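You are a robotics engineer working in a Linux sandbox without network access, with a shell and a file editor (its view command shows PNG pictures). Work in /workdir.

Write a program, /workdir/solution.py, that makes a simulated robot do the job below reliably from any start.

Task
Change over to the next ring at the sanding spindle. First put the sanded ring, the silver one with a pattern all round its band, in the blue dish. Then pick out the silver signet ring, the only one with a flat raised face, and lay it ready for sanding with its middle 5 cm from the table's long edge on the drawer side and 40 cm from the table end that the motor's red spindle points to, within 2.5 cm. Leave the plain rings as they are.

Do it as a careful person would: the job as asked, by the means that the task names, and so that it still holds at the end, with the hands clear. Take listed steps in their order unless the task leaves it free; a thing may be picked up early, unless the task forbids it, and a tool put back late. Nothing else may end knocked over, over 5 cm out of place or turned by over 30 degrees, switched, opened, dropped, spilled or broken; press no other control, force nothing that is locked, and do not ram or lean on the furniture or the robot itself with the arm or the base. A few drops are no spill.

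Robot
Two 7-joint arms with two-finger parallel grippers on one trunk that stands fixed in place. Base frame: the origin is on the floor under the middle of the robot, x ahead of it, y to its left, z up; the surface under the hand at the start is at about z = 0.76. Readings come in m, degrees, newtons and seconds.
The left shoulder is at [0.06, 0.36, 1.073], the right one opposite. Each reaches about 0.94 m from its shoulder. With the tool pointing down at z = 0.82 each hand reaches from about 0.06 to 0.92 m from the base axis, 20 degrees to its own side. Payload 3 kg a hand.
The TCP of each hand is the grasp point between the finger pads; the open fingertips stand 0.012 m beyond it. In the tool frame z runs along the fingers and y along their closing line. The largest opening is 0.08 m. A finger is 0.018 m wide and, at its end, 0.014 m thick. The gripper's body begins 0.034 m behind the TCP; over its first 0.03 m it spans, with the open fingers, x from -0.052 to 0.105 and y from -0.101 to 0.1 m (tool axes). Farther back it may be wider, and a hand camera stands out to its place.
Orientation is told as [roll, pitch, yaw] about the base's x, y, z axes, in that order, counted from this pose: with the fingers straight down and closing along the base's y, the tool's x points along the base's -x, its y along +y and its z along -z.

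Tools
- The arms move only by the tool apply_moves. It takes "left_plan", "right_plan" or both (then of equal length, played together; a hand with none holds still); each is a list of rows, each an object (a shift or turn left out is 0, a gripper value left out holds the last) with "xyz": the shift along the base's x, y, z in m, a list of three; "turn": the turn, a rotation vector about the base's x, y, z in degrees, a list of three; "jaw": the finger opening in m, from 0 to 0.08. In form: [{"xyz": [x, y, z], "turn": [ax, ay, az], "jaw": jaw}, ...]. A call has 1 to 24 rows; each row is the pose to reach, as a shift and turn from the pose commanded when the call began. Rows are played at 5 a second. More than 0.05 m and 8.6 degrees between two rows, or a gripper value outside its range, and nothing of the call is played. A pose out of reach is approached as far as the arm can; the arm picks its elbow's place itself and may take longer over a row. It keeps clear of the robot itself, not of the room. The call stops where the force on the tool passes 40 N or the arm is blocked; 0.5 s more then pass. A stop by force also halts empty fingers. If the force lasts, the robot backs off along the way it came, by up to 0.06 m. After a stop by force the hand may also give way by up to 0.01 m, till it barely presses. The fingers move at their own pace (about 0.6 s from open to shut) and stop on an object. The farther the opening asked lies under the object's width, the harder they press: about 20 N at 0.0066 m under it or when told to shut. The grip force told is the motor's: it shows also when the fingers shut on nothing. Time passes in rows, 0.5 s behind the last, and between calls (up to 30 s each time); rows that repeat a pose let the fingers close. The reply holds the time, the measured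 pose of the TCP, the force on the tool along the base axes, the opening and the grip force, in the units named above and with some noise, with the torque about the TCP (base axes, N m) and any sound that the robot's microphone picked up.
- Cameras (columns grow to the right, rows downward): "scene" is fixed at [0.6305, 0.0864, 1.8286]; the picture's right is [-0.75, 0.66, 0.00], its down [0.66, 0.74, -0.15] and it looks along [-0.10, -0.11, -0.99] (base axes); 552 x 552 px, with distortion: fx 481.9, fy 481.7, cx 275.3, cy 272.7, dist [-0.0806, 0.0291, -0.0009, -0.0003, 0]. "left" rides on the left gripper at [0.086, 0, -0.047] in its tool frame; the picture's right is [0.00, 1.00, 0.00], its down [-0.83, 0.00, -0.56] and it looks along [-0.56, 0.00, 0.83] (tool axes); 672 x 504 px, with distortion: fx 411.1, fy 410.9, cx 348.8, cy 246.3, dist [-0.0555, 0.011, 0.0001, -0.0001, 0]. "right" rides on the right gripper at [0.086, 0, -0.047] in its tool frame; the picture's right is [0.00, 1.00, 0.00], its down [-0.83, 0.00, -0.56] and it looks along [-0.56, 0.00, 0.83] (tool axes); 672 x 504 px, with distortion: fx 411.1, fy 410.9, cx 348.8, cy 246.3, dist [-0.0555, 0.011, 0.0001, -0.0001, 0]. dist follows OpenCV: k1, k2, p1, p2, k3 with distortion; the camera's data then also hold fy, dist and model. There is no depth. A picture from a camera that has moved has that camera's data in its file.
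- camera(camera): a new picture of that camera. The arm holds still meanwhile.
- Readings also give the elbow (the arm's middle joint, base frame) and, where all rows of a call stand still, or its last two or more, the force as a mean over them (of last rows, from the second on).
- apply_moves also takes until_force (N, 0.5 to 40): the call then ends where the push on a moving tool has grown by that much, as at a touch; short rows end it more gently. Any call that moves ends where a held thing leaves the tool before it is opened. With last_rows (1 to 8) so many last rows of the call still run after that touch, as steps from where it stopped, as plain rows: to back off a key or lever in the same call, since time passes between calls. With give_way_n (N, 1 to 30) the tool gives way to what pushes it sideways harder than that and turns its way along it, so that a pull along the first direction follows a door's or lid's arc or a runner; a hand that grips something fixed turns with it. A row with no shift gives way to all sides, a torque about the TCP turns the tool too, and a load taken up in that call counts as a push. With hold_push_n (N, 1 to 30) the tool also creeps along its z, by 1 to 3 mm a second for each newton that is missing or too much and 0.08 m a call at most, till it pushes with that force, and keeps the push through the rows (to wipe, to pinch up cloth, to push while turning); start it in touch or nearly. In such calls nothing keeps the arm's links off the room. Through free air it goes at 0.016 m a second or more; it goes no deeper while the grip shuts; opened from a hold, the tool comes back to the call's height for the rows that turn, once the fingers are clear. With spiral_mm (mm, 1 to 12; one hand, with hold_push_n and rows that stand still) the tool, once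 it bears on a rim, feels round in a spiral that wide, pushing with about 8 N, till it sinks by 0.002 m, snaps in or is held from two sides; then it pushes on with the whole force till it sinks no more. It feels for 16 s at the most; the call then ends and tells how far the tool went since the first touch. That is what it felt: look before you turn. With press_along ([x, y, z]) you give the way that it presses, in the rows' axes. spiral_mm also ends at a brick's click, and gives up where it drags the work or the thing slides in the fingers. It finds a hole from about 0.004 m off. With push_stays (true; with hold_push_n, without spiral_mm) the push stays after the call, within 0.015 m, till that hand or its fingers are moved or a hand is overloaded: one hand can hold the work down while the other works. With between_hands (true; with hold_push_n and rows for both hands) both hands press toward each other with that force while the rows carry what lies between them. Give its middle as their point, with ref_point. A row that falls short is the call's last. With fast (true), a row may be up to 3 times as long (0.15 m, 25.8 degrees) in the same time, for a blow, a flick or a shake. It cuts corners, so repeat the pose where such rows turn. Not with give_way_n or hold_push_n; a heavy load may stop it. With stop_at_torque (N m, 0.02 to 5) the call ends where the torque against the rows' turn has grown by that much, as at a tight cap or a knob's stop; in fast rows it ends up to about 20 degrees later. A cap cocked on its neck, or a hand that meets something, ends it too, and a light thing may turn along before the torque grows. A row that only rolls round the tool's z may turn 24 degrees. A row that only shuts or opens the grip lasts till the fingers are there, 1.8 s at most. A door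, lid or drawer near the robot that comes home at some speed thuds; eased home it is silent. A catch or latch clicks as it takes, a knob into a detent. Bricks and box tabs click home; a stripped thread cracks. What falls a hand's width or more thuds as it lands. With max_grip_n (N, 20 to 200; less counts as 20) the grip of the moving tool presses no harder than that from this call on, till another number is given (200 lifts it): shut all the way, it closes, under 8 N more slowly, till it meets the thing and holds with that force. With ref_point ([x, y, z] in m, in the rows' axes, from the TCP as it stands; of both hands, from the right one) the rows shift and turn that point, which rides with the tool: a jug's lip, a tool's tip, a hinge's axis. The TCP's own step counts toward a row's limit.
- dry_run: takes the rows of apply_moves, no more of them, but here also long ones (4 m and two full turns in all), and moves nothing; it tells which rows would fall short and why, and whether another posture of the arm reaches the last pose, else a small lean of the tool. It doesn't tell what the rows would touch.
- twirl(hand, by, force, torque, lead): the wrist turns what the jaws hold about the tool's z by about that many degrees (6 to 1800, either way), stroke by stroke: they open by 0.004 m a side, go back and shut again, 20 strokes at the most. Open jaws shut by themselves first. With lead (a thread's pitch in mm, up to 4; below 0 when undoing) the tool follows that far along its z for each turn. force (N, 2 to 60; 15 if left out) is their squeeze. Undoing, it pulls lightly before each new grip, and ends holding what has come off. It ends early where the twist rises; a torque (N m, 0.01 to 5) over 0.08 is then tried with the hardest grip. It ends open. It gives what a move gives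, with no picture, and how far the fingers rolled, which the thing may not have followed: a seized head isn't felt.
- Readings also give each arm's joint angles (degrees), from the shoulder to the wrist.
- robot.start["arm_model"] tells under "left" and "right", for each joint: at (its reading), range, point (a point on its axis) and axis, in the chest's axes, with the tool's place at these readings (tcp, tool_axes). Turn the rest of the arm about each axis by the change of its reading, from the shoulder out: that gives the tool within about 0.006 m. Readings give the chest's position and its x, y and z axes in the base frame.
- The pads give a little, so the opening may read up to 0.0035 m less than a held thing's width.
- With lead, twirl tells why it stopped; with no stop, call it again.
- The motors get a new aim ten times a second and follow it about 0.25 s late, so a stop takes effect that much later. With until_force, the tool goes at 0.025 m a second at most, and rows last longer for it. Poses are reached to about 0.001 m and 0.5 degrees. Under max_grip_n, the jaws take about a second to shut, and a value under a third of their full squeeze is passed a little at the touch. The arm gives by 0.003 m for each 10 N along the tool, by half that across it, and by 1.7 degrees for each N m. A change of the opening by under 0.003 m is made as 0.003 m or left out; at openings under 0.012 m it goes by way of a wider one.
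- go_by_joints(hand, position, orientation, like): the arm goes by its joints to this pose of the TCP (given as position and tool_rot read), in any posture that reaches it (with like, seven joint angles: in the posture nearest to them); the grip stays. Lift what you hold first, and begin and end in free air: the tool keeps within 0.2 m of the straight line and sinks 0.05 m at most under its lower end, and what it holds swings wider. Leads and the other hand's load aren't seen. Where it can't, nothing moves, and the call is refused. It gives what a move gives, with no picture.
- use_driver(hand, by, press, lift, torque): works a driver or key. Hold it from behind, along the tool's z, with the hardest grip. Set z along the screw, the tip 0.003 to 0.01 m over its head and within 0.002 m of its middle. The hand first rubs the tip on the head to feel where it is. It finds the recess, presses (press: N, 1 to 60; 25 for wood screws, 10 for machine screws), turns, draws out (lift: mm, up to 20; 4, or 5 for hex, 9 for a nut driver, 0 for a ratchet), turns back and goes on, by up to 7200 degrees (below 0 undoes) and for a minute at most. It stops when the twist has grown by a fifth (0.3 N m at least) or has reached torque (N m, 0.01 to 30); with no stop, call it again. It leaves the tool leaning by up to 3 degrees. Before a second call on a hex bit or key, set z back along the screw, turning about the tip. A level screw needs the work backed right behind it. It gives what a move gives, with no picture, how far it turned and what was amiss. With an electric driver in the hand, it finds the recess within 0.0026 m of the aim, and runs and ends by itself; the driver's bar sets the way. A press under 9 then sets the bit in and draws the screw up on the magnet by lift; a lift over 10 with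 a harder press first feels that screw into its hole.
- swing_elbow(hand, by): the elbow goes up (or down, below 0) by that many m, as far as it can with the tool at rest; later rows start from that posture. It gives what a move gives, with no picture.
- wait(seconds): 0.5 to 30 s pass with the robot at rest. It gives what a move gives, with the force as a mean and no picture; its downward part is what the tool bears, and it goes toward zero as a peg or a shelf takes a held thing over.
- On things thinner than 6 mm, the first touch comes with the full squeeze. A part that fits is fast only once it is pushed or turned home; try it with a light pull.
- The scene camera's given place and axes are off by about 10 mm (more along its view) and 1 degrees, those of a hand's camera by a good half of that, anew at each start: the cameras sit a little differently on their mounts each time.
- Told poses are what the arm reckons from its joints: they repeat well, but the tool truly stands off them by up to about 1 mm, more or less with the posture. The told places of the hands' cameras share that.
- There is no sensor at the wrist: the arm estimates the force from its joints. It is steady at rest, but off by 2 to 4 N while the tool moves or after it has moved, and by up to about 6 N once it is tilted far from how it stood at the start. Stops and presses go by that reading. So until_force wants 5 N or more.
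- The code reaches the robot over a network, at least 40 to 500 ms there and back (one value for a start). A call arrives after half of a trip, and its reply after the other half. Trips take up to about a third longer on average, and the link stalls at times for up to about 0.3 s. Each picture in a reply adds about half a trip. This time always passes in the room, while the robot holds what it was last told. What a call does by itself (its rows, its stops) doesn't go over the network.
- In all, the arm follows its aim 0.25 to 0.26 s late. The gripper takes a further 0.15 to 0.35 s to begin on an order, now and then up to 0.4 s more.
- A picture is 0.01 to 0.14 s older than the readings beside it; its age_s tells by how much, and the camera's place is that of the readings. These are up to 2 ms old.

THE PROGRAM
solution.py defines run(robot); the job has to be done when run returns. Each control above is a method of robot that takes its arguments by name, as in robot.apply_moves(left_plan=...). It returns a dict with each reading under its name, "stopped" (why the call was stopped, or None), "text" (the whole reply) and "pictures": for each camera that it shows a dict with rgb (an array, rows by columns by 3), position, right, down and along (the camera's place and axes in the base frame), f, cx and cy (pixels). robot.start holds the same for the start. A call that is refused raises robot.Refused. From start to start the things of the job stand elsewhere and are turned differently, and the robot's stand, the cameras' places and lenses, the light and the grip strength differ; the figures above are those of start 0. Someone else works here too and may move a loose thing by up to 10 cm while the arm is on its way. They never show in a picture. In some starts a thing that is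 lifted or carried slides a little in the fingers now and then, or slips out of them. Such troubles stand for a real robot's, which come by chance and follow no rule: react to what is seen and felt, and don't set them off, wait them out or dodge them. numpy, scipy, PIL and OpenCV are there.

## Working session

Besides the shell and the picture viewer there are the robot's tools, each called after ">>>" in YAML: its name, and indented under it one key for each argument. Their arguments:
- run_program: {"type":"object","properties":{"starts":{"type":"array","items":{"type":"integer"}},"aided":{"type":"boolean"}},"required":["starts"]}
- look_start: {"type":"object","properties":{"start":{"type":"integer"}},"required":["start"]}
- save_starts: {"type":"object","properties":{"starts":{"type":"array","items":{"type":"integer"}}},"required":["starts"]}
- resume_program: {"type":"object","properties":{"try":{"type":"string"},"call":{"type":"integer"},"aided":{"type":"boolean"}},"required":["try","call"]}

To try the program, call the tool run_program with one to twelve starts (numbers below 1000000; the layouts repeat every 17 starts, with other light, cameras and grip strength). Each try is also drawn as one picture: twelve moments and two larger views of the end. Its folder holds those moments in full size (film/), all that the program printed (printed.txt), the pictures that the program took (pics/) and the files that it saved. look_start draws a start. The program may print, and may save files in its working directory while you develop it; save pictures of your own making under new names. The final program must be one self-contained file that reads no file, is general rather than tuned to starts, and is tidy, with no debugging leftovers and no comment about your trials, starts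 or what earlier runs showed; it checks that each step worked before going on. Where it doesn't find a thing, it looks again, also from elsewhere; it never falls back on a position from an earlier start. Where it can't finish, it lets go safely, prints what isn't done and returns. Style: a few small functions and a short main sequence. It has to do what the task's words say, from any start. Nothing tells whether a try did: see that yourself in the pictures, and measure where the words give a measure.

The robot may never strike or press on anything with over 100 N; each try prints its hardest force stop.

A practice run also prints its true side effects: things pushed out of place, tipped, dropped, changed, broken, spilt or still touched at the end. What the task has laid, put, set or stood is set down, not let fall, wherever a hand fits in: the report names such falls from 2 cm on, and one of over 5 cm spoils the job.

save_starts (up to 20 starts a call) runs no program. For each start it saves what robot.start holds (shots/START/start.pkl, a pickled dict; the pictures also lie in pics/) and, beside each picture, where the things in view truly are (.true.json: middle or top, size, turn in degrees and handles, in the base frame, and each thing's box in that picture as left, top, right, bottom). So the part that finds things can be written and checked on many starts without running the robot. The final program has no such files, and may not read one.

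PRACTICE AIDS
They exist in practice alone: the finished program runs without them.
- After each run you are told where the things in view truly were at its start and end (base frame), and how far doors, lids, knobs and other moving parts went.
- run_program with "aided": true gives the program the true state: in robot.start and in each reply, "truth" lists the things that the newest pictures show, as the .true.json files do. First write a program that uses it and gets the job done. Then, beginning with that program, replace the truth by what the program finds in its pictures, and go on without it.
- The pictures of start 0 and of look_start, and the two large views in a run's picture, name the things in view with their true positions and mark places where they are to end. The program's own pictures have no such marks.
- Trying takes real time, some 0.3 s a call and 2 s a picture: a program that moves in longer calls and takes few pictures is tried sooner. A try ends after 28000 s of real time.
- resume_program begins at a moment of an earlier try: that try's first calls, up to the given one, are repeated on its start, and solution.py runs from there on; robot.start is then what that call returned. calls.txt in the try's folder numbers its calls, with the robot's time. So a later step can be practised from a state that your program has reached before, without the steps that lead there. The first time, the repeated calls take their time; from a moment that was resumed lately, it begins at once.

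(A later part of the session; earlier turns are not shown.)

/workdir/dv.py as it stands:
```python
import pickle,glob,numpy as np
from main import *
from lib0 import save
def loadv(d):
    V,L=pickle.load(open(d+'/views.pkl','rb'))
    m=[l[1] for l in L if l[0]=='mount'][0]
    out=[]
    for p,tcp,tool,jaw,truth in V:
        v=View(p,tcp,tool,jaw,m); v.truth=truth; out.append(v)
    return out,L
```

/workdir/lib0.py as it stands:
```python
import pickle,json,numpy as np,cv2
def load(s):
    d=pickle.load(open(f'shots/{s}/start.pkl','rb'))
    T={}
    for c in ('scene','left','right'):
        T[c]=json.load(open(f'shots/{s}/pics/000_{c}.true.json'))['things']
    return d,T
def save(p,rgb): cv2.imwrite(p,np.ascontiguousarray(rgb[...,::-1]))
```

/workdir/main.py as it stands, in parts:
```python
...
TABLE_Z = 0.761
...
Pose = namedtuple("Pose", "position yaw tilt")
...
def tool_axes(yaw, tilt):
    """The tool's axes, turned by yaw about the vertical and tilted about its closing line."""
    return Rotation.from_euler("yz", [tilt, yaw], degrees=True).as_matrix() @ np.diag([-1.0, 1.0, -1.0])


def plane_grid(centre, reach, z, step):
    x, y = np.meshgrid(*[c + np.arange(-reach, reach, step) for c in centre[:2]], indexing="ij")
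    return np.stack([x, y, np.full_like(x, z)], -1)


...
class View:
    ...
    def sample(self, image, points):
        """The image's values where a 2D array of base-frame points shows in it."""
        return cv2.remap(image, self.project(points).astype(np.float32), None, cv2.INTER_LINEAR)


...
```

>>> run_program:
  starts: [2001,2002,2003,2004,2005,2006,2007,2008]

```text
start 2001: the program ran to its end; ended at 182 s after 103 calls; force stops 0; side effects: none; picture: runs/010_start2001/film.png
truly, at the start (base frame, m): large patterned polished silver ring middle [0.52, 0.2, 0.767], turned -90.0 degrees; dish for sanded rings middle [0.813, -0.182, 0.769], turned 74.0 degrees; mid-size cast silver signet ring middle [0.747, -0.001, 0.769], turned -140.0 degrees; newspaper before the tray top [0.44, 0.2, 0.762], turned -90.0 degrees; sanding spindle middle [0.511, 0.368, 0.845], turned to 0.0 degrees (shut 0.0, open 360.0); upper newspaper sheet middle [0.59, 0.268, 0.761], its own corners [[0.393, 0.435, 0.761], [0.402, 0.091, 0.765], [0.787, 0.1, 0.764], [0.778, 0.445, 0.766]], 100% lying open; dust tray middle [0.579, 0.329, 0.783], turned -87.0 degrees; red polishing mop middle [0.685, 0.194, 0.769], turned -90.0 degrees; brown wire scrap middle [0.593, 0.209, 0.762], turned -90.0 degrees; lower newspaper sheet middle [0.592, 0.29, 0.76], its own corners [[0.395, 0.441, 0.76], [0.42, 0.112, 0.76], [0.788, 0.139, 0.761], [0.764, 0.468, 0.761]], 100% lying open; small narrow plain cast silver ring middle [0.553, 0.196, 0.765], turned -90.0 degrees; wire scrap middle [0.555, 0.378, 0.765], turned -90.0 degrees; mid-size wide plain polished silver ring middle [0.505, 0.157, 0.772], turned -168.0 degrees; mid-size wide plain cast silver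 ring middle [0.532, 0.137, 0.765], turned -90.0 degrees; mid-size wide plain polished silver ring middle [0.506, 0.143, 0.766], turned 148.0 degrees; kitchen scale middle [0.54, -0.16, 0.769], turned -94.0 degrees
truly, at the end (base frame, m): large patterned polished silver ring middle [0.813, -0.181, 0.771], turned -119.0 degrees; dish for sanded rings middle [0.813, -0.182, 0.769], turned 74.0 degrees; mid-size cast silver signet ring middle [0.45, 0.139, 0.765], turned 127.0 degrees; newspaper before the tray top [0.44, 0.2, 0.762], turned -90.0 degrees; mid-size wide plain polished silver ring middle [0.505, 0.159, 0.772], turned -167.0 degrees; mid-size wide plain polished silver ring middle [0.506, 0.146, 0.766], turned 147.0 degrees; mid-size wide plain cast silver ring middle [0.532, 0.137, 0.765], turned -90.0 degrees; paint brush middle [0.515, 0.005, 0.768], turned 6.0 degrees; small narrow plain cast silver ring middle [0.553, 0.196, 0.765], turned -90.0 degrees; small narrow plain cast silver ring middle [0.452, 0.292, 0.764], turned -90.0 degrees; brown wire scrap middle [0.593, 0.209, 0.762], turned -90.0 degrees; upper newspaper sheet middle [0.59, 0.268, 0.761], its own corners [[0.393, 0.435, 0.761], [0.402, 0.091, 0.766], [0.787, 0.1, 0.764], [0.778, 0.445, 0.766]], 100% lying open; sanding spindle middle [0.511, 0.368, 0.845], turned to 0.0 degrees (shut 0.0, open 360.0); lower newspaper sheet middle [0.592, 0.29, 0.76], its own corners [[0.395, 0.441, 0.76], [0.42, 0.112, 0.76], [0.788, 0.139, 0.761], [0.764, 0.468, 0.761]], 100% lying open; dust tray middle [0.579, 0.329, 0.783], turned -87.0 degrees; red polishing mop middle [0.685, 0.194, 0.769], turned -90.0 degrees
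truly, parts that move: sanding spindle turns from 0 (shut) to 360 (open) degrees: 0 at the start, 0 to 0 on the way, 0 at the end; kitchen scale tare button slides from 0 (shut) to 2 (open) mm: -0 at the start, -0 to -0 on the way, -0 at the end
Done.

start 2002: the program ran to its end; ended at 152 s after 103 calls; force stops 0; side effects: none; picture: runs/010_start2002/film.png
truly, at the start (base frame, m): large patterned polished silver ring middle [0.42, 0.2, 0.767], turned -90.0 degrees; dish for sanded rings middle [0.721, -0.165, 0.769], turned 16.0 degrees; mid-size cast silver signet ring middle [0.647, -0.001, 0.769], turned -140.0 degrees; newspaper before the tray top [0.34, 0.2, 0.762], turned -90.0 degrees; sanding spindle middle [0.411, 0.368, 0.845], turned to 0.0 degrees (shut 0.0, open 360.0); dust tray middle [0.479, 0.329, 0.783], turned -87.0 degrees; upper newspaper sheet middle [0.49, 0.268, 0.761], its own corners [[0.293, 0.436, 0.761], [0.302, 0.091, 0.765], [0.687, 0.1, 0.764], [0.678, 0.445, 0.766]], 100% lying open; lower newspaper sheet middle [0.492, 0.29, 0.76], its own corners [[0.295, 0.441, 0.76], [0.319, 0.112, 0.76], [0.688, 0.139, 0.761], [0.664, 0.469, 0.761]], 100% lying open; brown wire scrap middle [0.395, 0.307, 0.765], turned -90.0 degrees; small narrow plain cast silver ring middle [0.453, 0.196, 0.765], turned -90.0 degrees; brown wire scrap middle [0.493, 0.209, 0.762], turned -90.0 degrees; wire scrap middle [0.4, 0.349, 0.765], turned -90.0 degrees; wire scrap middle [0.455, 0.378, 0.765], turned -90.0 degrees; mid-size wide plain polished silver ring middle [0.405, 0.157, 0.772], turned -168.0 degrees; small narrow plain cast silver ring middle [0.352, 0.292, 0.764], turned -90.0 degrees; wire scrap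 middle [0.398, 0.385, 0.765], turned -90.0 degrees
truly, at the end (base frame, m): large patterned polished silver ring middle [0.722, -0.164, 0.771], turned -114.0 degrees; dish for sanded rings middle [0.721, -0.165, 0.769], turned 16.0 degrees; mid-size cast silver signet ring middle [0.35, 0.138, 0.765], turned -147.0 degrees; newspaper before the tray top [0.34, 0.2, 0.762], turned -90.0 degrees; mid-size wide plain polished silver ring middle [0.405, 0.159, 0.772], turned -166.0 degrees; mid-size wide plain polished silver ring middle [0.406, 0.146, 0.766], turned 147.0 degrees; mid-size wide plain cast silver ring middle [0.432, 0.137, 0.765], turned -90.0 degrees; small narrow plain cast silver ring middle [0.453, 0.196, 0.765], turned -90.0 degrees; paint brush middle [0.415, 0.005, 0.768], turned 6.0 degrees; small narrow plain cast silver ring middle [0.352, 0.292, 0.764], turned -90.0 degrees; brown wire scrap middle [0.493, 0.209, 0.762], turned -90.0 degrees; brown wire scrap middle [0.395, 0.307, 0.765], turned -90.0 degrees; upper newspaper sheet middle [0.49, 0.268, 0.761], its own corners [[0.293, 0.435, 0.761], [0.302, 0.091, 0.766], [0.687, 0.1, 0.764], [0.678, 0.445, 0.766]], 100% lying open; sanding spindle middle [0.411, 0.368, 0.845], turned to 0.0 degrees (shut 0.0, open 360.0); lower newspaper sheet middle [0.492, 0.29, 0.76], its own corners [[0.295, 0.441, 0.76], [0.32, 0.112, 0.76], [0.688, 0.139, 0.761], [0.664, 0.469, 0.761]], 100% lying open; wire scrap middle [0.4, 0.349, 0.765], turned -90.0 degrees
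truly, parts that move: sanding spindle turns from 0 (shut) to 360 (open) degrees: 0 at the start, 0 to 0 on the way, 0 at the end; kitchen scale tare button slides from 0 (shut) to 2 (open) mm: -0 at the start, -0 to -0 on the way, -0 at the end
Done.

start 2003: the program ran to its end; ended at 157 s after 97 calls; force stops 0; side effects: none; picture: runs/010_start2003/film.png
truly, at the start (base frame, m): large patterned polished silver ring middle [0.47, 0.2, 0.767], turned -90.0 degrees; dish for sanded rings middle [0.698, -0.197, 0.769], turned 165.0 degrees; mid-size cast silver signet ring middle [0.697, -0.001, 0.769], turned -140.0 degrees; newspaper before the tray top [0.39, 0.2, 0.762], turned -90.0 degrees; sanding spindle middle [0.461, 0.368, 0.845], turned to 0.0 degrees (shut 0.0, open 360.0); dust tray middle [0.529, 0.329, 0.783], turned -87.0 degrees; lower newspaper sheet middle [0.542, 0.29, 0.76], its own corners [[0.345, 0.441, 0.76], [0.37, 0.112, 0.76], [0.738, 0.139, 0.761], [0.714, 0.468, 0.761]], 100% lying open; upper newspaper sheet middle [0.54, 0.268, 0.761], its own corners [[0.343, 0.435, 0.761], [0.352, 0.091, 0.765], [0.737, 0.1, 0.764], [0.728, 0.445, 0.766]], 100% lying open; wire scrap middle [0.505, 0.378, 0.765], turned -90.0 degrees; brown wire scrap middle [0.543, 0.209, 0.762], turned -90.0 degrees; red polishing mop middle [0.635, 0.194, 0.769], turned -90.0 degrees; small narrow plain cast silver ring middle [0.503, 0.196, 0.765], turned -90.0 degrees; kitchen scale middle [0.49, -0.16, 0.769], turned -94.0 degrees; kitchen scale tare button middle [0.4, -0.209, 0.779], slid to -0.0 (shut 0.0, open 0.002); small narrow plain cast silver ring middle [0.402, 0.292, 0.764], turned -90.0 degrees; mid-size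 wide plain polished silver ring middle [0.455, 0.157, 0.772], turned -168.0 degrees
truly, at the end (base frame, m): large patterned polished silver ring middle [0.698, -0.196, 0.771], turned -114.0 degrees; dish for sanded rings middle [0.698, -0.197, 0.769], turned 165.0 degrees; mid-size cast silver signet ring middle [0.401, 0.141, 0.765], turned 132.0 degrees; newspaper before the tray top [0.39, 0.2, 0.762], turned -90.0 degrees; mid-size wide plain polished silver ring middle [0.453, 0.159, 0.772], turned -165.0 degrees; mid-size wide plain polished silver ring middle [0.455, 0.147, 0.766], turned 147.0 degrees; mid-size wide plain cast silver ring middle [0.48, 0.137, 0.765], turned -90.0 degrees; paint brush middle [0.465, 0.005, 0.768], turned 6.0 degrees; small narrow plain cast silver ring middle [0.502, 0.197, 0.765], turned -90.0 degrees; small narrow plain cast silver ring middle [0.402, 0.294, 0.764], turned -90.0 degrees; brown wire scrap middle [0.543, 0.209, 0.762], turned -90.0 degrees; upper newspaper sheet middle [0.539, 0.268, 0.761], its own corners [[0.344, 0.437, 0.761], [0.35, 0.093, 0.765], [0.734, 0.098, 0.764], [0.729, 0.443, 0.766]], 100% lying open; sanding spindle middle [0.461, 0.368, 0.845], turned to 0.0 degrees (shut 0.0, open 360.0); lower newspaper sheet middle [0.541, 0.29, 0.76], its own corners [[0.346, 0.443, 0.76], [0.368, 0.113, 0.76], [0.737, 0.138, 0.761], [0.715, 0.467, 0.761]], 100% lying open; dust tray middle [0.528, 0.33, 0.783], turned -88.0 degrees; red polishing mop middle [0.633, 0.193, 0.769], turned -90.0 degrees
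truly, parts that move: sanding spindle turns from 0 (shut) to 360 (open) degrees: 0 at the start, 0 to 0 on the way, 0 at the end; kitchen scale tare button slides from 0 (shut) to 2 (open) mm: -0 at the start, -0 to -0 on the way, -0 at the end
Done.

start 2004: the program ran to its end; ended at 162 s after 97 calls; force stops 0; side effects: none; picture: runs/010_start2004/film.png
truly, at the start (base frame, m): large patterned polished silver ring middle [0.524, 0.147, 0.767], turned -161.0 degrees; dish for sanded rings middle [0.677, -0.23, 0.769], turned 48.0 degrees; mid-size cast silver signet ring middle [0.647, -0.051, 0.769], turned -140.0 degrees; newspaper before the tray top [0.34, 0.15, 0.762], turned -90.0 degrees; sanding spindle middle [0.411, 0.318, 0.845], turned to 0.0 degrees (shut 0.0, open 360.0); kitchen scale middle [0.44, -0.21, 0.769], turned -94.0 degrees; dust tray middle [0.479, 0.279, 0.783], turned -87.0 degrees; upper newspaper sheet middle [0.49, 0.218, 0.761], its own corners [[0.293, 0.385, 0.761], [0.302, 0.041, 0.765], [0.687, 0.05, 0.764], [0.678, 0.395, 0.766]], 100% lying open; lower newspaper sheet middle [0.492, 0.24, 0.76], its own corners [[0.295, 0.391, 0.76], [0.319, 0.062, 0.76], [0.688, 0.089, 0.761], [0.664, 0.419, 0.761]], 100% lying open; brown wire scrap middle [0.493, 0.159, 0.762], turned -90.0 degrees; small narrow plain cast silver ring middle [0.453, 0.146, 0.765], turned -90.0 degrees; red polishing mop middle [0.585, 0.144, 0.769], turned -90.0 degrees; mid-size wide plain polished silver ring middle [0.405, 0.109, 0.772], turned -167.0 degrees; wire scrap middle [0.455, 0.328, 0.765], turned -90.0 degrees; mid-size wide plain cast silver ring middle [0.432, 0.087, 0.765], turned -90.0 degrees;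 mid-size wide plain polished silver ring middle [0.406, 0.097, 0.766], turned 147.0 degrees
truly, at the end (base frame, m): large patterned polished silver ring middle [0.678, -0.229, 0.771], turned -159.0 degrees; dish for sanded rings middle [0.677, -0.23, 0.769], turned 48.0 degrees; mid-size cast silver signet ring middle [0.355, 0.093, 0.765], turned 127.0 degrees; newspaper before the tray top [0.34, 0.15, 0.762], turned -90.0 degrees; mid-size wide plain polished silver ring middle [0.404, 0.11, 0.772], turned -167.0 degrees; mid-size wide plain polished silver ring middle [0.406, 0.097, 0.766], turned 147.0 degrees; mid-size wide plain cast silver ring middle [0.431, 0.087, 0.765], turned -90.0 degrees; paint brush middle [0.415, -0.045, 0.768], turned 6.0 degrees; small narrow plain cast silver ring middle [0.453, 0.147, 0.765], turned -90.0 degrees; small narrow plain cast silver ring middle [0.352, 0.243, 0.764], turned -90.0 degrees; brown wire scrap middle [0.493, 0.159, 0.762], turned -90.0 degrees; upper newspaper sheet middle [0.49, 0.218, 0.761], its own corners [[0.294, 0.386, 0.761], [0.301, 0.042, 0.766], [0.686, 0.049, 0.764], [0.678, 0.394, 0.766]], 100% lying open; sanding spindle middle [0.411, 0.318, 0.845], turned to 0.0 degrees (shut 0.0, open 360.0); lower newspaper sheet middle [0.491, 0.24, 0.76], its own corners [[0.295, 0.391, 0.76], [0.319, 0.062, 0.76], [0.688, 0.089, 0.761], [0.664, 0.418, 0.761]], 100% lying open; dust tray middle [0.478, 0.28, 0.783], turned -87.0 degrees; red polishing mop middle [0.584, 0.144, 0.769], turned -90.0 degrees
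truly, parts that move: sanding spindle turns from 0 (shut) to 360 (open) degrees: 0 at the start, 0 to 0 on the way, 0 at the end; pliers handle turns from 0 (shut) to 35 (open) degrees: 0 at the start, 0 to 0 on the way, 0 at the end; kitchen scale tare button slides from 0 (shut) to 2 (open) mm: -0 at the start, -0 to -0 on the way, -0 at the end
Done.

start 2005: the program ran to its end; ended at 154 s after 97 calls; force stops 0; side effects: none; picture: runs/010_start2005/film.png
truly, at the start (base frame, m): large patterned polished silver ring middle [0.47, 0.1, 0.767], turned -90.0 degrees; dish for sanded rings middle [0.735, -0.251, 0.769], turned -170.0 degrees; mid-size cast silver signet ring middle [0.697, -0.101, 0.769], turned -140.0 degrees; newspaper before the tray top [0.39, 0.1, 0.762], turned -90.0 degrees; sanding spindle middle [0.461, 0.268, 0.845], turned to 0.0 degrees (shut 0.0, open 360.0); kitchen scale middle [0.49, -0.26, 0.769], turned -94.0 degrees; kitchen scale tare button middle [0.4, -0.309, 0.779], slid to -0.0 (shut 0.0, open 0.002); dust tray middle [0.529, 0.229, 0.783], turned -87.0 degrees; wire scrap middle [0.505, 0.278, 0.765], turned -90.0 degrees; lower newspaper sheet middle [0.542, 0.19, 0.76], its own corners [[0.345, 0.341, 0.76], [0.369, 0.012, 0.76], [0.738, 0.039, 0.761], [0.714, 0.369, 0.761]], 100% lying open; upper newspaper sheet middle [0.54, 0.168, 0.761], its own corners [[0.343, 0.336, 0.761], [0.352, -0.009, 0.765], [0.737, 0.0, 0.764], [0.728, 0.345, 0.766]], 100% lying open; paint brush middle [0.465, -0.095, 0.768], turned 6.0 degrees; red polishing mop middle [0.635, 0.094, 0.769], turned -90.0 degrees; small narrow plain cast silver ring middle [0.503, 0.096, 0.765], turned -90.0 degrees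; small narrow plain cast silver ring middle [0.402, 0.192, 0.764], turned -90.0 degrees; large wide plain cast silver ring middle [0.702, -0.133, 0.769], turned -73.0 degrees
truly, at the end (base frame, m): large patterned polished silver ring middle [0.737, -0.249, 0.771], turned -119.0 degrees; dish for sanded rings middle [0.735, -0.251, 0.769], turned -170.0 degrees; mid-size cast silver signet ring middle [0.399, 0.043, 0.765], turned 128.0 degrees; newspaper before the tray top [0.39, 0.1, 0.762], turned -90.0 degrees; mid-size wide plain polished silver ring middle [0.455, 0.058, 0.772], turned -166.0 degrees; mid-size wide plain polished silver ring middle [0.457, 0.045, 0.766], turned 147.0 degrees; mid-size wide plain cast silver ring middle [0.482, 0.037, 0.765], turned -90.0 degrees; paint brush middle [0.465, -0.095, 0.768], turned 6.0 degrees; small narrow plain cast silver ring middle [0.503, 0.096, 0.765], turned -90.0 degrees; small narrow plain cast silver ring middle [0.402, 0.192, 0.764], turned -90.0 degrees; brown wire scrap middle [0.543, 0.109, 0.762], turned -90.0 degrees; upper newspaper sheet middle [0.54, 0.168, 0.761], its own corners [[0.343, 0.336, 0.761], [0.352, -0.009, 0.765], [0.736, 0.0, 0.764], [0.728, 0.345, 0.766]], 100% lying open; sanding spindle middle [0.461, 0.268, 0.845], turned to 0.0 degrees (shut 0.0, open 360.0); lower newspaper sheet middle [0.542, 0.19, 0.76], its own corners [[0.345, 0.341, 0.76], [0.369, 0.012, 0.76], [0.738, 0.039, 0.761], [0.714, 0.368, 0.761]], 100% lying open; dust tray middle [0.529, 0.23, 0.783], turned -87.0 degrees; red polishing mop middle [0.635, 0.094, 0.769], turned -90.0 degrees
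truly, parts that move: sanding spindle turns from 0 (shut) to 360 (open) degrees: 0 at the start, 0 to 0 on the way, 0 at the end; kitchen scale tare button slides from 0 (shut) to 2 (open) mm: -0 at the start, -0 to -0 on the way, -0 at the end
Done.

start 2006: the program ran to its end; ended at 164 s after 103 calls; force stops 0; side effects: none; picture: runs/010_start2006/film.png
truly, at the start (base frame, m): large patterned polished silver ring middle [0.502, 0.209, 0.767], turned 131.0 degrees; dish for sanded rings middle [0.819, -0.163, 0.769], turned -35.0 degrees; mid-size cast silver signet ring middle [0.747, -0.001, 0.769], turned -140.0 degrees; newspaper before the tray top [0.44, 0.2, 0.762], turned -90.0 degrees; sanding spindle middle [0.511, 0.368, 0.845], turned to 0.0 degrees (shut 0.0, open 360.0); dust tray middle [0.579, 0.329, 0.783], turned -87.0 degrees; wire scrap middle [0.555, 0.378, 0.765], turned -90.0 degrees; wire scrap middle [0.5, 0.348, 0.765], turned -90.0 degrees; wire scrap middle [0.496, 0.372, 0.765], turned -90.0 degrees; wire scrap middle [0.498, 0.385, 0.765], turned -90.0 degrees; brown wire scrap middle [0.495, 0.307, 0.765], turned -90.0 degrees; lower newspaper sheet middle [0.592, 0.29, 0.76], its own corners [[0.395, 0.441, 0.76], [0.42, 0.112, 0.76], [0.788, 0.139, 0.761], [0.764, 0.468, 0.761]], 100% lying open; upper newspaper sheet middle [0.59, 0.268, 0.761], its own corners [[0.393, 0.435, 0.761], [0.402, 0.091, 0.765], [0.787, 0.1, 0.764], [0.778, 0.445, 0.766]], 100% lying open; kitchen scale tare button middle [0.45, -0.209, 0.779], slid to -0.0 (shut 0.0, open 0.002); small narrow plain cast silver ring middle [0.452, 0.292, 0.764], turned -90.0 degrees; kitchen scale middle [0.54, -0.16, 0.769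], turned -94.0 degrees
truly, at the end (base frame, m): large patterned polished silver ring middle [0.819, -0.16, 0.771], turned 63.0 degrees; dish for sanded rings middle [0.819, -0.163, 0.769], turned -35.0 degrees; mid-size cast silver signet ring middle [0.448, 0.139, 0.765], turned -146.0 degrees; newspaper before the tray top [0.44, 0.2, 0.762], turned -90.0 degrees; mid-size wide plain polished silver ring middle [0.505, 0.159, 0.772], turned -166.0 degrees; mid-size wide plain polished silver ring middle [0.506, 0.146, 0.766], turned 147.0 degrees; mid-size wide plain cast silver ring middle [0.532, 0.137, 0.765], turned -90.0 degrees; small narrow plain cast silver ring middle [0.553, 0.196, 0.765], turned -90.0 degrees; paint brush middle [0.515, 0.005, 0.768], turned 6.0 degrees; small narrow plain cast silver ring middle [0.452, 0.292, 0.764], turned -90.0 degrees; brown wire scrap middle [0.593, 0.209, 0.762], turned -90.0 degrees; brown wire scrap middle [0.495, 0.307, 0.765], turned -90.0 degrees; upper newspaper sheet middle [0.59, 0.268, 0.761], its own corners [[0.393, 0.435, 0.761], [0.402, 0.091, 0.766], [0.787, 0.1, 0.764], [0.778, 0.445, 0.766]], 100% lying open; sanding spindle middle [0.511, 0.368, 0.845], turned to 0.0 degrees (shut 0.0, open 360.0); lower newspaper sheet middle [0.592, 0.29, 0.76], its own corners [[0.395, 0.441, 0.76], [0.42, 0.112, 0.76], [0.788, 0.139, 0.761], [0.764, 0.468, 0.761]], 100% lying open; wire scrap middle [0.5, 0.348, 0.765], turned -90.0 degrees
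truly, parts that move: sanding spindle turns from 0 (shut) to 360 (open) degrees: 0 at the start, 0 to 0 on the way, 0 at the end; kitchen scale tare button slides from 0 (shut) to 2 (open) mm: -0 at the start, -0 to -0 on the way, -0 at the end; pliers handle turns from 0 (shut) to 35 (open) degrees: 0 at the start, 0 to 0 on the way, 0 at the end
Done.

start 2007: the program ran to its end; ended at 180 s after 117 calls; force stops 0; side effects: none; picture: runs/010_start2007/film.png
truly, at the start (base frame, m): large patterned polished silver ring middle [0.406, 0.153, 0.767], turned 5.0 degrees; dish for sanded rings middle [0.68, -0.268, 0.769], turned -174.0 degrees; mid-size cast silver signet ring middle [0.647, -0.051, 0.769], turned -140.0 degrees; newspaper before the tray top [0.34, 0.15, 0.762], turned -90.0 degrees; kitchen scale middle [0.44, -0.21, 0.769], turned -94.0 degrees; sanding spindle middle [0.411, 0.318, 0.845], turned to 0.0 degrees (shut 0.0, open 360.0); dust tray middle [0.479, 0.279, 0.783], turned -87.0 degrees; large wide plain cast silver ring middle [0.652, -0.083, 0.769], turned -73.0 degrees; lower newspaper sheet middle [0.492, 0.24, 0.76], its own corners [[0.295, 0.391, 0.76], [0.32, 0.062, 0.76], [0.688, 0.089, 0.761], [0.664, 0.418, 0.761]], 100% lying open; upper newspaper sheet middle [0.49, 0.218, 0.761], its own corners [[0.293, 0.385, 0.761], [0.302, 0.041, 0.765], [0.687, 0.05, 0.764], [0.678, 0.395, 0.766]], 100% lying open; red polishing mop middle [0.585, 0.144, 0.769], turned -90.0 degrees; kitchen scale tare button middle [0.35, -0.259, 0.779], slid to -0.0 (shut 0.0, open 0.002); casting dish middle [0.665, -0.05, 0.769], turned -86.0 degrees; paint brush middle [0.415, -0.045, 0.768], turned 6.0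 degrees; small narrow plain cast silver ring middle [0.646, -0.018, 0.768], turned 153.0 degrees; small narrow plain cast silver ring middle [0.453, 0.146, 0.765], turned -90.0 degrees
truly, at the end (base frame, m): large patterned polished silver ring middle [0.683, -0.267, 0.771], turned -67.0 degrees; dish for sanded rings middle [0.68, -0.268, 0.769], turned -174.0 degrees; mid-size cast silver signet ring middle [0.351, 0.091, 0.765], turned 127.0 degrees; newspaper before the tray top [0.34, 0.15, 0.762], turned -90.0 degrees; mid-size wide plain polished silver ring middle [0.405, 0.109, 0.772], turned -167.0 degrees; mid-size wide plain polished silver ring middle [0.406, 0.097, 0.766], turned 147.0 degrees; mid-size wide plain cast silver ring middle [0.432, 0.087, 0.765], turned -90.0 degrees; paint brush middle [0.415, -0.045, 0.768], turned 6.0 degrees; small narrow plain cast silver ring middle [0.453, 0.146, 0.765], turned -90.0 degrees; small narrow plain cast silver ring middle [0.352, 0.242, 0.764], turned -90.0 degrees; brown wire scrap middle [0.493, 0.159, 0.762], turned -90.0 degrees; upper newspaper sheet middle [0.49, 0.218, 0.761], its own corners [[0.293, 0.385, 0.761], [0.302, 0.041, 0.765], [0.687, 0.05, 0.764], [0.678, 0.395, 0.766]], 100% lying open; sanding spindle middle [0.411, 0.318, 0.845], turned to 0.0 degrees (shut 0.0, open 360.0); lower newspaper sheet middle [0.492, 0.24, 0.76], its own corners [[0.295, 0.391, 0.76], [0.32, 0.062, 0.76], [0.688, 0.089, 0.761], [0.664, 0.418, 0.761]], 100% lying open; dust tray middle [0.479, 0.279, 0.783], turned -87.0 degrees; red polishing mop middle [0.585, 0.144, 0.769], turned -90.0 degrees
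truly, parts that move: sanding spindle turns from 0 (shut) to 360 (open) degrees: 0 at the start, 0 to 0 on the way, 0 at the end; kitchen scale tare button slides from 0 (shut) to 2 (open) mm: -0 at the start, -0 to -0 on the way, -0 at the end
signet ring: a finger came down on something; looking again
Done.

start 2008: the program ran to its end; ended at 172 s after 97 calls; force stops 0; side effects: none; picture: runs/010_start2008/film.png
truly, at the start (base frame, m): large patterned polished silver ring middle [0.47, 0.1, 0.767], turned -90.0 degrees; dish for sanded rings middle [0.75, -0.256, 0.769], turned -77.0 degrees; mid-size cast silver signet ring middle [0.697, -0.101, 0.769], turned -140.0 degrees; newspaper before the tray top [0.39, 0.1, 0.762], turned -90.0 degrees; sanding spindle middle [0.461, 0.268, 0.845], turned to 0.0 degrees (shut 0.0, open 360.0); dust tray middle [0.529, 0.229, 0.783], turned -87.0 degrees; kitchen scale middle [0.49, -0.26, 0.769], turned -94.0 degrees; upper newspaper sheet middle [0.54, 0.168, 0.761], its own corners [[0.343, 0.335, 0.761], [0.352, -0.009, 0.765], [0.737, 0.0, 0.764], [0.728, 0.345, 0.766]], 100% lying open; lower newspaper sheet middle [0.542, 0.19, 0.76], its own corners [[0.345, 0.341, 0.76], [0.369, 0.012, 0.76], [0.738, 0.039, 0.761], [0.714, 0.368, 0.761]], 100% lying open; brown wire scrap middle [0.543, 0.109, 0.762], turned -90.0 degrees; small narrow plain cast silver ring middle [0.503, 0.096, 0.765], turned -90.0 degrees; red polishing mop middle [0.635, 0.094, 0.769], turned -90.0 degrees; kitchen scale tare button middle [0.4, -0.309, 0.779], slid to -0.0 (shut 0.0, open 0.002); wire scrap middle [0.505, 0.278, 0.765], turned -90.0 degrees; mid-size wide plain polished silver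 ring middle [0.455, 0.057, 0.772], turned -168.0 degrees; mid-size wide plain cast silver ring middle [0.482, 0.037, 0.765], turned -90.0 degrees
truly, at the end (base frame, m): large patterned polished silver ring middle [0.751, -0.255, 0.771], turned -119.0 degrees; dish for sanded rings middle [0.75, -0.256, 0.769], turned -77.0 degrees; mid-size cast silver signet ring middle [0.399, 0.04, 0.765], turned -144.0 degrees; newspaper before the tray top [0.39, 0.1, 0.762], turned -90.0 degrees; mid-size wide plain polished silver ring middle [0.468, 0.05, 0.772], turned -160.0 degrees; mid-size wide plain polished silver ring middle [0.47, 0.037, 0.766], turned 150.0 degrees; mid-size wide plain cast silver ring middle [0.496, 0.029, 0.765], turned -87.0 degrees; small narrow plain cast silver ring middle [0.513, 0.09, 0.765], turned -87.0 degrees; paint brush middle [0.465, -0.095, 0.768], turned 6.0 degrees; small narrow plain cast silver ring middle [0.405, 0.178, 0.764], turned -87.0 degrees; brown wire scrap middle [0.551, 0.106, 0.762], turned -86.0 degrees; upper newspaper sheet middle [0.544, 0.164, 0.761], its own corners [[0.335, 0.317, 0.761], [0.37, -0.026, 0.765], [0.753, 0.012, 0.764], [0.718, 0.355, 0.766]], 100% lying open; wire scrap middle [0.449, 0.238, 0.765], turned -86.0 degrees; sanding spindle middle [0.461, 0.268, 0.845], turned to 0.0 degrees (shut 0.0, open 360.0); lower newspaper sheet middle [0.544, 0.187, 0.76], its own corners [[0.336, 0.322, 0.76], [0.386, -0.004, 0.76], [0.752, 0.051, 0.761], [0.702, 0.378, 0.761]], 100% lying open; dust tray middle [0.528, 0.225, 0.783], turned -83.0 degrees
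truly, parts that move: sanding spindle turns from 0 (shut) to 360 (open) degrees: 0 at the start, 0 to 0 on the way, 0 at the end; kitchen scale tare button slides from 0 (shut) to 2 (open) mm: -0 at the start, -0 to -0 on the way, -0 at the end
Done.
```

```bash
cd /workdir && grep -E "mv#|gaps|roomiest|sighted" runs/010_start2008/log.txt | sed 's/roomiest_pose.*->/RP/; s/stopped in row/STOP/' | cut -c1-135 | tail -32; echo; grep -E "mv#|gaps|roomiest|sighted" runs/010_start2007/log.txt | sed 's/roomiest_pose.*->/RP/; s/stopped in row/STOP/' | cut -c1-135 | sed -n 16,24p; python3 - <<'E'
from dv import *
V,L=loadv('runs/010_start2008')
g=plane_grid((0.46,0.05),0.11,TABLE_Z,0.0006)
idx=[3,13,21,23,len(V)-3]
save('viz/e.png',np.hstack([V[i].sample(V[i].rgb,g)[::-1,::-1] for i in idx])); print(len(V))
E
```

```text
sighted_shift (V16, Ring([0.4694, 0.1012, 0.7743] r11.4 s0.02 q0.95 p0.133)) -> [0.0005, 0.0004, 0.0] [0.0s]
   mv#20 t67.8 4 {}  [0.4639, 0.096, 0.7963] [-0.3, -14.2, 40.3] w 0.0301 g 0.0 F [-1.2, 0.2, -0.3]  
   mv#21 t69.1 2 {}  [0.4637, 0.0965, 0.7966] [-0.1, -13.8, 40.3] w 0.0301 g 0.1 F [-2.1, 0.3, -0.6]  
   mv#22 t71.4 8 {'until_force': 7}  [0.4676, 0.0992, 0.7777] [-0.1, -13.8, 40.3] w 0.0301 g 0.0 F [-1.3, 1.8, 0.5]  
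   mv#23 t73.6 5 {} 0.0 [0.4675, 0.0993, 0.7777] [-0.1, -13.8, 39.8] w 0.0228 g 33.1 F [-1.6, 2.3, 0.1]  
   mv#24 t75.4 5 {}  [0.4613, 0.0944, 0.8082] [-0.1, -13.7, 39.8] w 0.0228 g 33.2 F [-2.4, 0.0, -0.2]  
   mv#25 t80.3 20 {}  [0.7504, -0.2534, 0.8087] [0.2, -13.9, 10.2] w 0.0228 g 33.0 F [-0.8, 0.2, 0.1]  
   mv#26 t82.1 2 {}  [0.7419, -0.2569, 0.809] [0.2, -13.9, 10.2] w 0.0228 g 32.6 F [-0.7, 0.3, 0.5]  
   mv#27 t84.0 6 {'until_force': 6}  [0.7468, -0.2556, 0.7868] [0.2, -13.9, 10.2] w 0.0228 g 33.2 F [-0.8, 0.8, 0.3]  
   mv#28 t86.7 10 {'until_force': 5}  [0.7491, -0.2549, 0.7812] [0.2, -13.9, 10.2] w 0.0228 g 33.1 F [-2.8, 0.6, 0.8] STOP 9 (right han
   mv#29 t87.9 2 {}  [0.7484, -0.2549, 0.7826] [0.2, -13.9, 10.2] w 0.0228 g 33.0 F [-1.8, 1.3, -0.9]  
   mv#30 t89.9 5 {} 0.0328 [0.7483, -0.2549, 0.7826] [0.2, -13.9, 10.2] w 0.0329 g 0.1 F [-1.8, 1.4, -0.9]  
   mv#32 t94.5 5 {} 0.08 [0.7227, -0.2606, 0.8875] [0.2, -13.9, 10.2] w 0.0798 g 0.0 F [-1.3, 0.0, 0.9]  
RP ([0.6979, -0.0993, 0.7798], 48, 0) [0.1s]
   gaps [ 0.1  7.8 15.7 31.6 46.  38.7 97.6]
   mv#45 t130.8 5 {} 0.028849212422887724 [0.6732, -0.0832, 0.8825] [0.4, 9.8, 44.8] w 0.0292 g 0.0 F [1.1, -2.2, 0.1]  
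   mv#46 t132.3 3 {}  [0.6981, -0.099, 0.8202] [-0.4, 0.1, 47.8] w 0.0292 g 0.1 F [0.2, 0.3, -0.8]  
sighted_shift (V30, Ring([0.6979, -0.0993, 0.7738] r10.7 s0.19 q0.63 p0.005)) -> [0.0001, -0.0, 0.0] [0.0s]
   mv#47 t134.3 4 {}  [0.6983, -0.1, 0.7991] [0.3, 0.3, 48.2] w 0.0292 g 0.1 F [-0.4, 0.3, -0.6]  
   mv#48 t135.6 2 {}  [0.698, -0.0988, 0.8] [0.0, -0.2, 48.2] w 0.0292 g 0.0 F [-0.2, 0.0, 0.0]  
   mv#49 t137.9 8 {'until_force': 7}  [0.6977, -0.0988, 0.7798] [0.0, -0.2, 48.2] w 0.0292 g 0.0 F [-0.1, -0.7, -0.1]  
   mv#50 t140.1 5 {} 0.0 [0.6977, -0.0988, 0.7797] [0.1, -0.2, 47.7] w 0.0214 g 32.7 F [-0.4, -0.3, -0.3]  
   mv#51 t141.9 5 {}  [0.6975, -0.0988, 0.8095] [0.0, -0.2, 47.7] w 0.0214 g 32.9 F [-0.7, 0.3, -0.8]  
RP ([0.4, 0.041, 0.7765], 44, -0.2) [0.0s]
   gaps [23.4 25.  28.7 30.  35.2 54.6 77.8]
   mv#52 t145.7 15 {}  [0.4001, 0.0411, 0.8085] [0.0, -0.3, 44.5] w 0.0214 g 33.1 F [0.6, 1.0, 0.2]  
   mv#53 t147.9 7 {'until_force': 6}  [0.4002, 0.0415, 0.7821] [0.0, -0.3, 44.6] w 0.0214 g 33.2 F [-0.2, 0.7, 0.6]  
   mv#54 t150.6 10 {'until_force': 5}  [0.3998, 0.0423, 0.7759] [0.0, -0.3, 44.5] w 0.0214 g 33.6 F [-0.6, 2.0, 0.5] STOP 9 (right hand
   mv#55 t151.8 2 {}  [0.4004, 0.0411, 0.7769] [0.0, -0.3, 44.5] w 0.0214 g 33.4 F [-0.8, 1.0, -1.1]  
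   mv#56 t153.9 5 {} 0.0314 [0.4004, 0.041, 0.7773] [0.0, -0.3, 44.0] w 0.0315 g 0.1 F [0.0, 0.3, -0.2]  
   mv#58 t158.7 5 {} 0.08 [0.4001, 0.0411, 0.8912] [0.0, -0.3, 44.0] w 0.0796 g 0.0 F [-0.5, -0.4, -1.9]  
   mv#63 t171.7 5 {} 0.08 [0.398, 0.0315, 0.8906] [-0.1, 0.3, 80.0] w 0.0796 g 0.1 F [0.1, -1.7, -0.9]  

   mv#30 t78.3 5 {} 0.0329 [0.6761, -0.2671, 0.7837] [-0.1, -13.7, 10.3] w 0.0328 g 0.1 F [0.5, -0.6, 1.2]  
   mv#32 t82.8 5 {} 0.08 [0.6502, -0.2712, 0.8882] [-0.1, -13.6, 10.3] w 0.0796 g 0.2 F [-0.6, -2.4, -0.1]  
RP ([0.6474, -0.0511, 0.7792], 48, 0) [0.1s]
   gaps [  0.6  10.7  17.6  34.6  47.8  41.6 100.6]
   mv#45 t114.6 5 {} 0.028731707528486746 [0.6242, -0.0345, 0.8821] [-0.1, 10.0, 44.7] w 0.0291 g 0.0 F [-0.3, 0.0, 0.7]  
   mv#46 t115.8 3 {}  [0.6467, -0.0514, 0.8198] [0.1, -0.2, 48.0] w 0.0291 g 0.0 F [0.8, -1.3, 0.8]  
sighted_shift (V30, Ring([0.6474, -0.0511, 0.7732] r10.6 s0.20 q0.70 p0.007)) -> [-0.0004, -0.0003, 0.0] [0.0s]
   mv#47 t117.6 4 {}  [0.6476, -0.0512, 0.7986] [0.1, -0.2, 48.0] w 0.0291 g 0.0 F [1.0, -1.1, 0.5]  
   mv#48 t118.7 2 {}  [0.647, -0.0513, 0.7994] [0.1, 0.3, 48.0] w 0.0291 g 0.1 F [-0.3, 0.2, 0.2]  
34
```

View /workdir/viz/e.png

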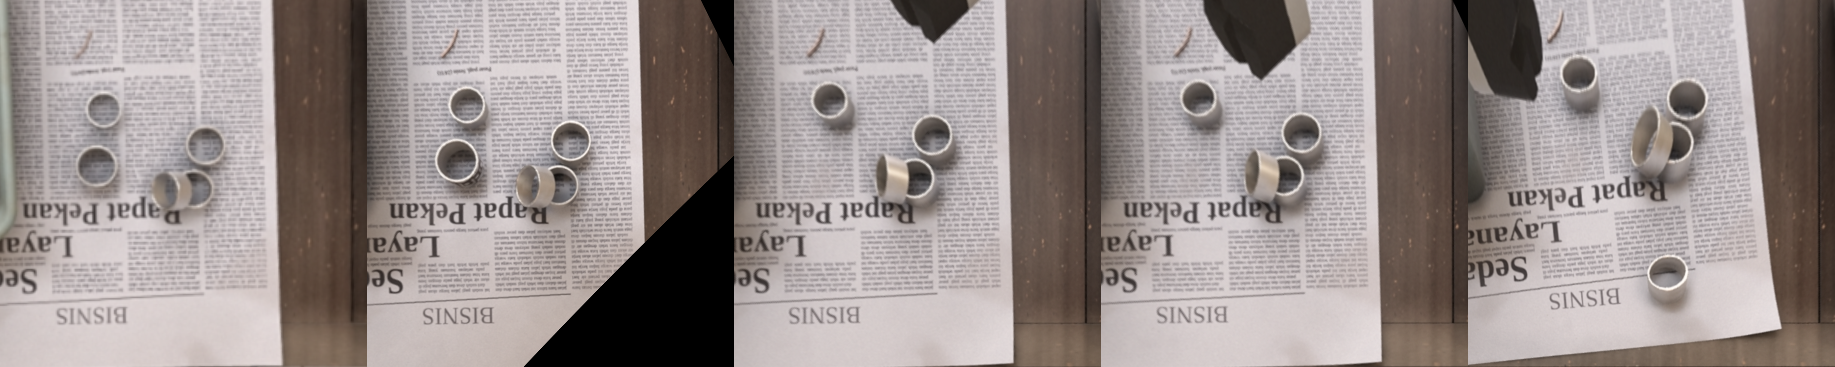

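```bash
cd /workdir && grep -E "mv#|gaps|roomiest|sighted" runs/010_start2007/log.txt | sed 's/roomiest_pose.*->/RP/; s/stopped in row/STOP/' | cut -c1-135 | sed -n 25,37p; for d in runs/009* runs/010*; do grep -A1 -E "^roomiest" $d/log.txt | sed 's/roomiest_pose.*->//; s/\[0.[0-9]s\]//' | grep -v '^--' | paste - - | sed -E 's/\(\[[^]]*\], //; s/ +/ /g' | cut -c1-48 | head -2 | paste - -; done; cat > t_scan2.py <<'E'
from dv import *
import sys
def show(d):
    V,L=loadv(d)
    rp=[l for l in L if l[0]=='roomiest_pose'][1]
    foot=rp[1][0]; obs=rp[1][3]; pose=Pose(*rp[2])
    N=560;k=N/0.11
    im=np.full((N,N,3),255,np.uint8)
    def px(p): return (int(N/2-(p[1]-foot[1])*k),int(N/2-(p[0]-foot[0])*k))
    for p in obs:
        c=cv2.applyColorMap(np.uint8([[np.clip((p[2]-TABLE_Z)/0.025,0,1)*255]]),cv2.COLORMAP_JET)[0,0]
        cv2.circle(im,px(p),1,tuple(int(x) for x in c[::-1]),-1)
    cv2.circle(im,px(foot),int(0.0112*k),(0,0,0))
    A=tool_axes(pose.yaw,pose.tilt); f=rp[1][2]/2
    for s in (-1,1):
        P=pose.position+np.array([(-.009,s*f,.012),(.009,s*f,.012),(.009,s*(f+.0145),.012),(-.009,s*(f+.0145),.012)])@A.T
        cv2.polylines(im,[np.array([px(p) for p in P])],True,(0,0,0))
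    return im,V
ims=[show(d) for d in sys.argv[1:]]
save('viz/e.png',np.vstack([np.hstack([i for i,_ in ims]),np.hstack([V[30].rgb[100:,60:620] for _,V in ims])]))
E
python3 t_scan2.py runs/010_start2007 runs/010_start2008 runs/010_start2005
```

```text
   mv#49 t120.8 8 {'until_force': 7}  [0.6477, -0.0506, 0.7859] [0.0, 0.3, 48.0] w 0.0291 g 0.0 F [1.0, -0.6, 1.3] STOP 8 (right hand):
   mv#51 t125.1 5 {} 0.08 [0.6477, -0.0502, 0.8904] [0.1, 0.3, 48.0] w 0.0796 g 0.0 F [0.0, -0.3, 1.4]  
RP ([0.6498, -0.0534, 0.7803], 136, -14) [0.1s]
   gaps [ 0.5 11.3 18.8 29.5 48.6 22.8 85.3]
   mv#58 t141.6 5 {} 0.028826372333466986 [0.6235, -0.0341, 0.8825] [-0.1, 9.9, 45.0] w 0.0286 g 0.1 F [0.3, -0.6, 0.3]  
   mv#59 t145.0 14 {}  [0.6568, -0.0601, 0.819] [-0.1, -13.7, 136.1] w 0.0286 g 0.1 F [0.3, 0.3, 1.4]  
sighted_shift (V37, Ring([0.6474, -0.0511, 0.773] r10.7 s0.21 q0.69 p0.007)) -> [0.0004, 0.0, 0.0] [0.0s]
   mv#60 t146.5 3 {}  [0.6536, -0.0571, 0.7998] [0.5, -14.2, 135.9] w 0.0286 g 0.1 F [-0.3, 0.6, 0.7]  
   mv#61 t147.5 2 {}  [0.6538, -0.056, 0.7999] [-0.1, -14.2, 136.0] w 0.0286 g 0.1 F [0.4, 0.4, 1.1]  
   mv#62 t149.7 8 {'until_force': 7}  [0.6504, -0.0534, 0.7797] [-0.1, -14.2, 136.0] w 0.0286 g 0.1 F [1.5, 0.0, 1.0]  
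   mv#63 t151.7 5 {} 0.0 [0.6503, -0.0534, 0.7798] [-0.1, -14.2, 136.0] w 0.0221 g 27.9 F [1.5, 0.1, 1.0]  
   mv#64 t153.3 5 {}  [0.6555, -0.0581, 0.8081] [-0.1, -14.2, 136.0] w 0.0221 g 28.3 F [1.0, -0.8, 0.7]  
RP ([0.3476, 0.0877, 0.7778], 44, -14.2) [0.0s]
 84, 0) 	 gaps [15.9 11.5 14.2 21.9 22.4 34.1 37	 56, 0) 	 gaps [ 4. 12.1 19. 34.8 45.7 40.8 100.
 88, 0) 	 gaps [14.8 12.6 16.8 26.4 19.3 45.5 39	 48, 0) 	 gaps [ 0.7 10.2 18.2 35.2 44.4 41.2 98
 40, -14) 	 gaps [ 4.6 13.2 7.5 4.2 24.1 23.4 39	
 40, -14) 	 gaps [ 4.1 13.9 8. 7. 26.3 22.5 41.7	 136, -14) 	 gaps [ 1.2 11.4 19. 28.8 48.8 23.3 
 132, -7) 	 gaps [ 4.3 12.3 10.1 5.1 18.5 32.9 3	
 40, -14) 	 gaps [ 4.5 13.1 7. 6.2 26. 22.7 40.5	 136, -14) 	 gaps [ 1.7 10.3 17.7 27.3 47.6 22.1
 148, -14) 	 gaps [ 9.4 9.2 13.2 10.6 31.5 23.3 	 132, -7) 	 gaps [ 5.1 10.6 18. 31.4 47.9 30.5 9
 36, -14) 	 gaps [ 4.7 11.7 5.8 7.7 26.5 23.4 40	
 40, -14) 	 gaps [ 4.5 11.2 5.8 7. 25.4 27.4 42.	 136, -14) 	 gaps [ 2.5 9.7 17.2 29. 47.2 22.8 8
 40, -14) 	 gaps [ 4.5 14.1 8.2 9. 27.8 25.5 43.	 52, 0) 	 gaps [ 2.2 9.1 16.2 33. 46.8 37.9 97.9
 36, -14) 	 gaps [ 4.9 11.9 5.7 6.4 24.8 24.4 42	 132, -14) 	 gaps [ 2.9 10.6 17.8 27.8 47.8 22.3
 0, 0) 	 gaps [19.6 13.8 6.8 8.4 38.2 22.1 61.9]	 136, -14) 	 gaps [ 1.8 12.1 19.5 30.3 49.4 24.5
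 40, -14) 	 gaps [ 4. 14. 7.5 5.4 27.2 22.9 40.8	 136, -14) 	 gaps [-0.1 10.6 18.1 28.9 48. 22.4 
 80, -14) 	 gaps [11.5 16.7 22.3 13.1 16.9 20.6 	 48, 0) 	 gaps [-0.3 9.9 15.8 33.8 45.2 39.8 99.
 80, -14) 	 gaps [ 7.4 16.4 22.5 19.3 21.8 22.9 	 48, 0) 	 gaps [ 0.6 10.7 17.6 34.6 47.8 41.6 10
 40, -14) 	 gaps [ 4.1 13.2 7.6 6.3 24.5 23.1 41	 48, 0) 	 gaps [ 0.1 7.8 15.7 31.6 46. 38.7 97.6
```

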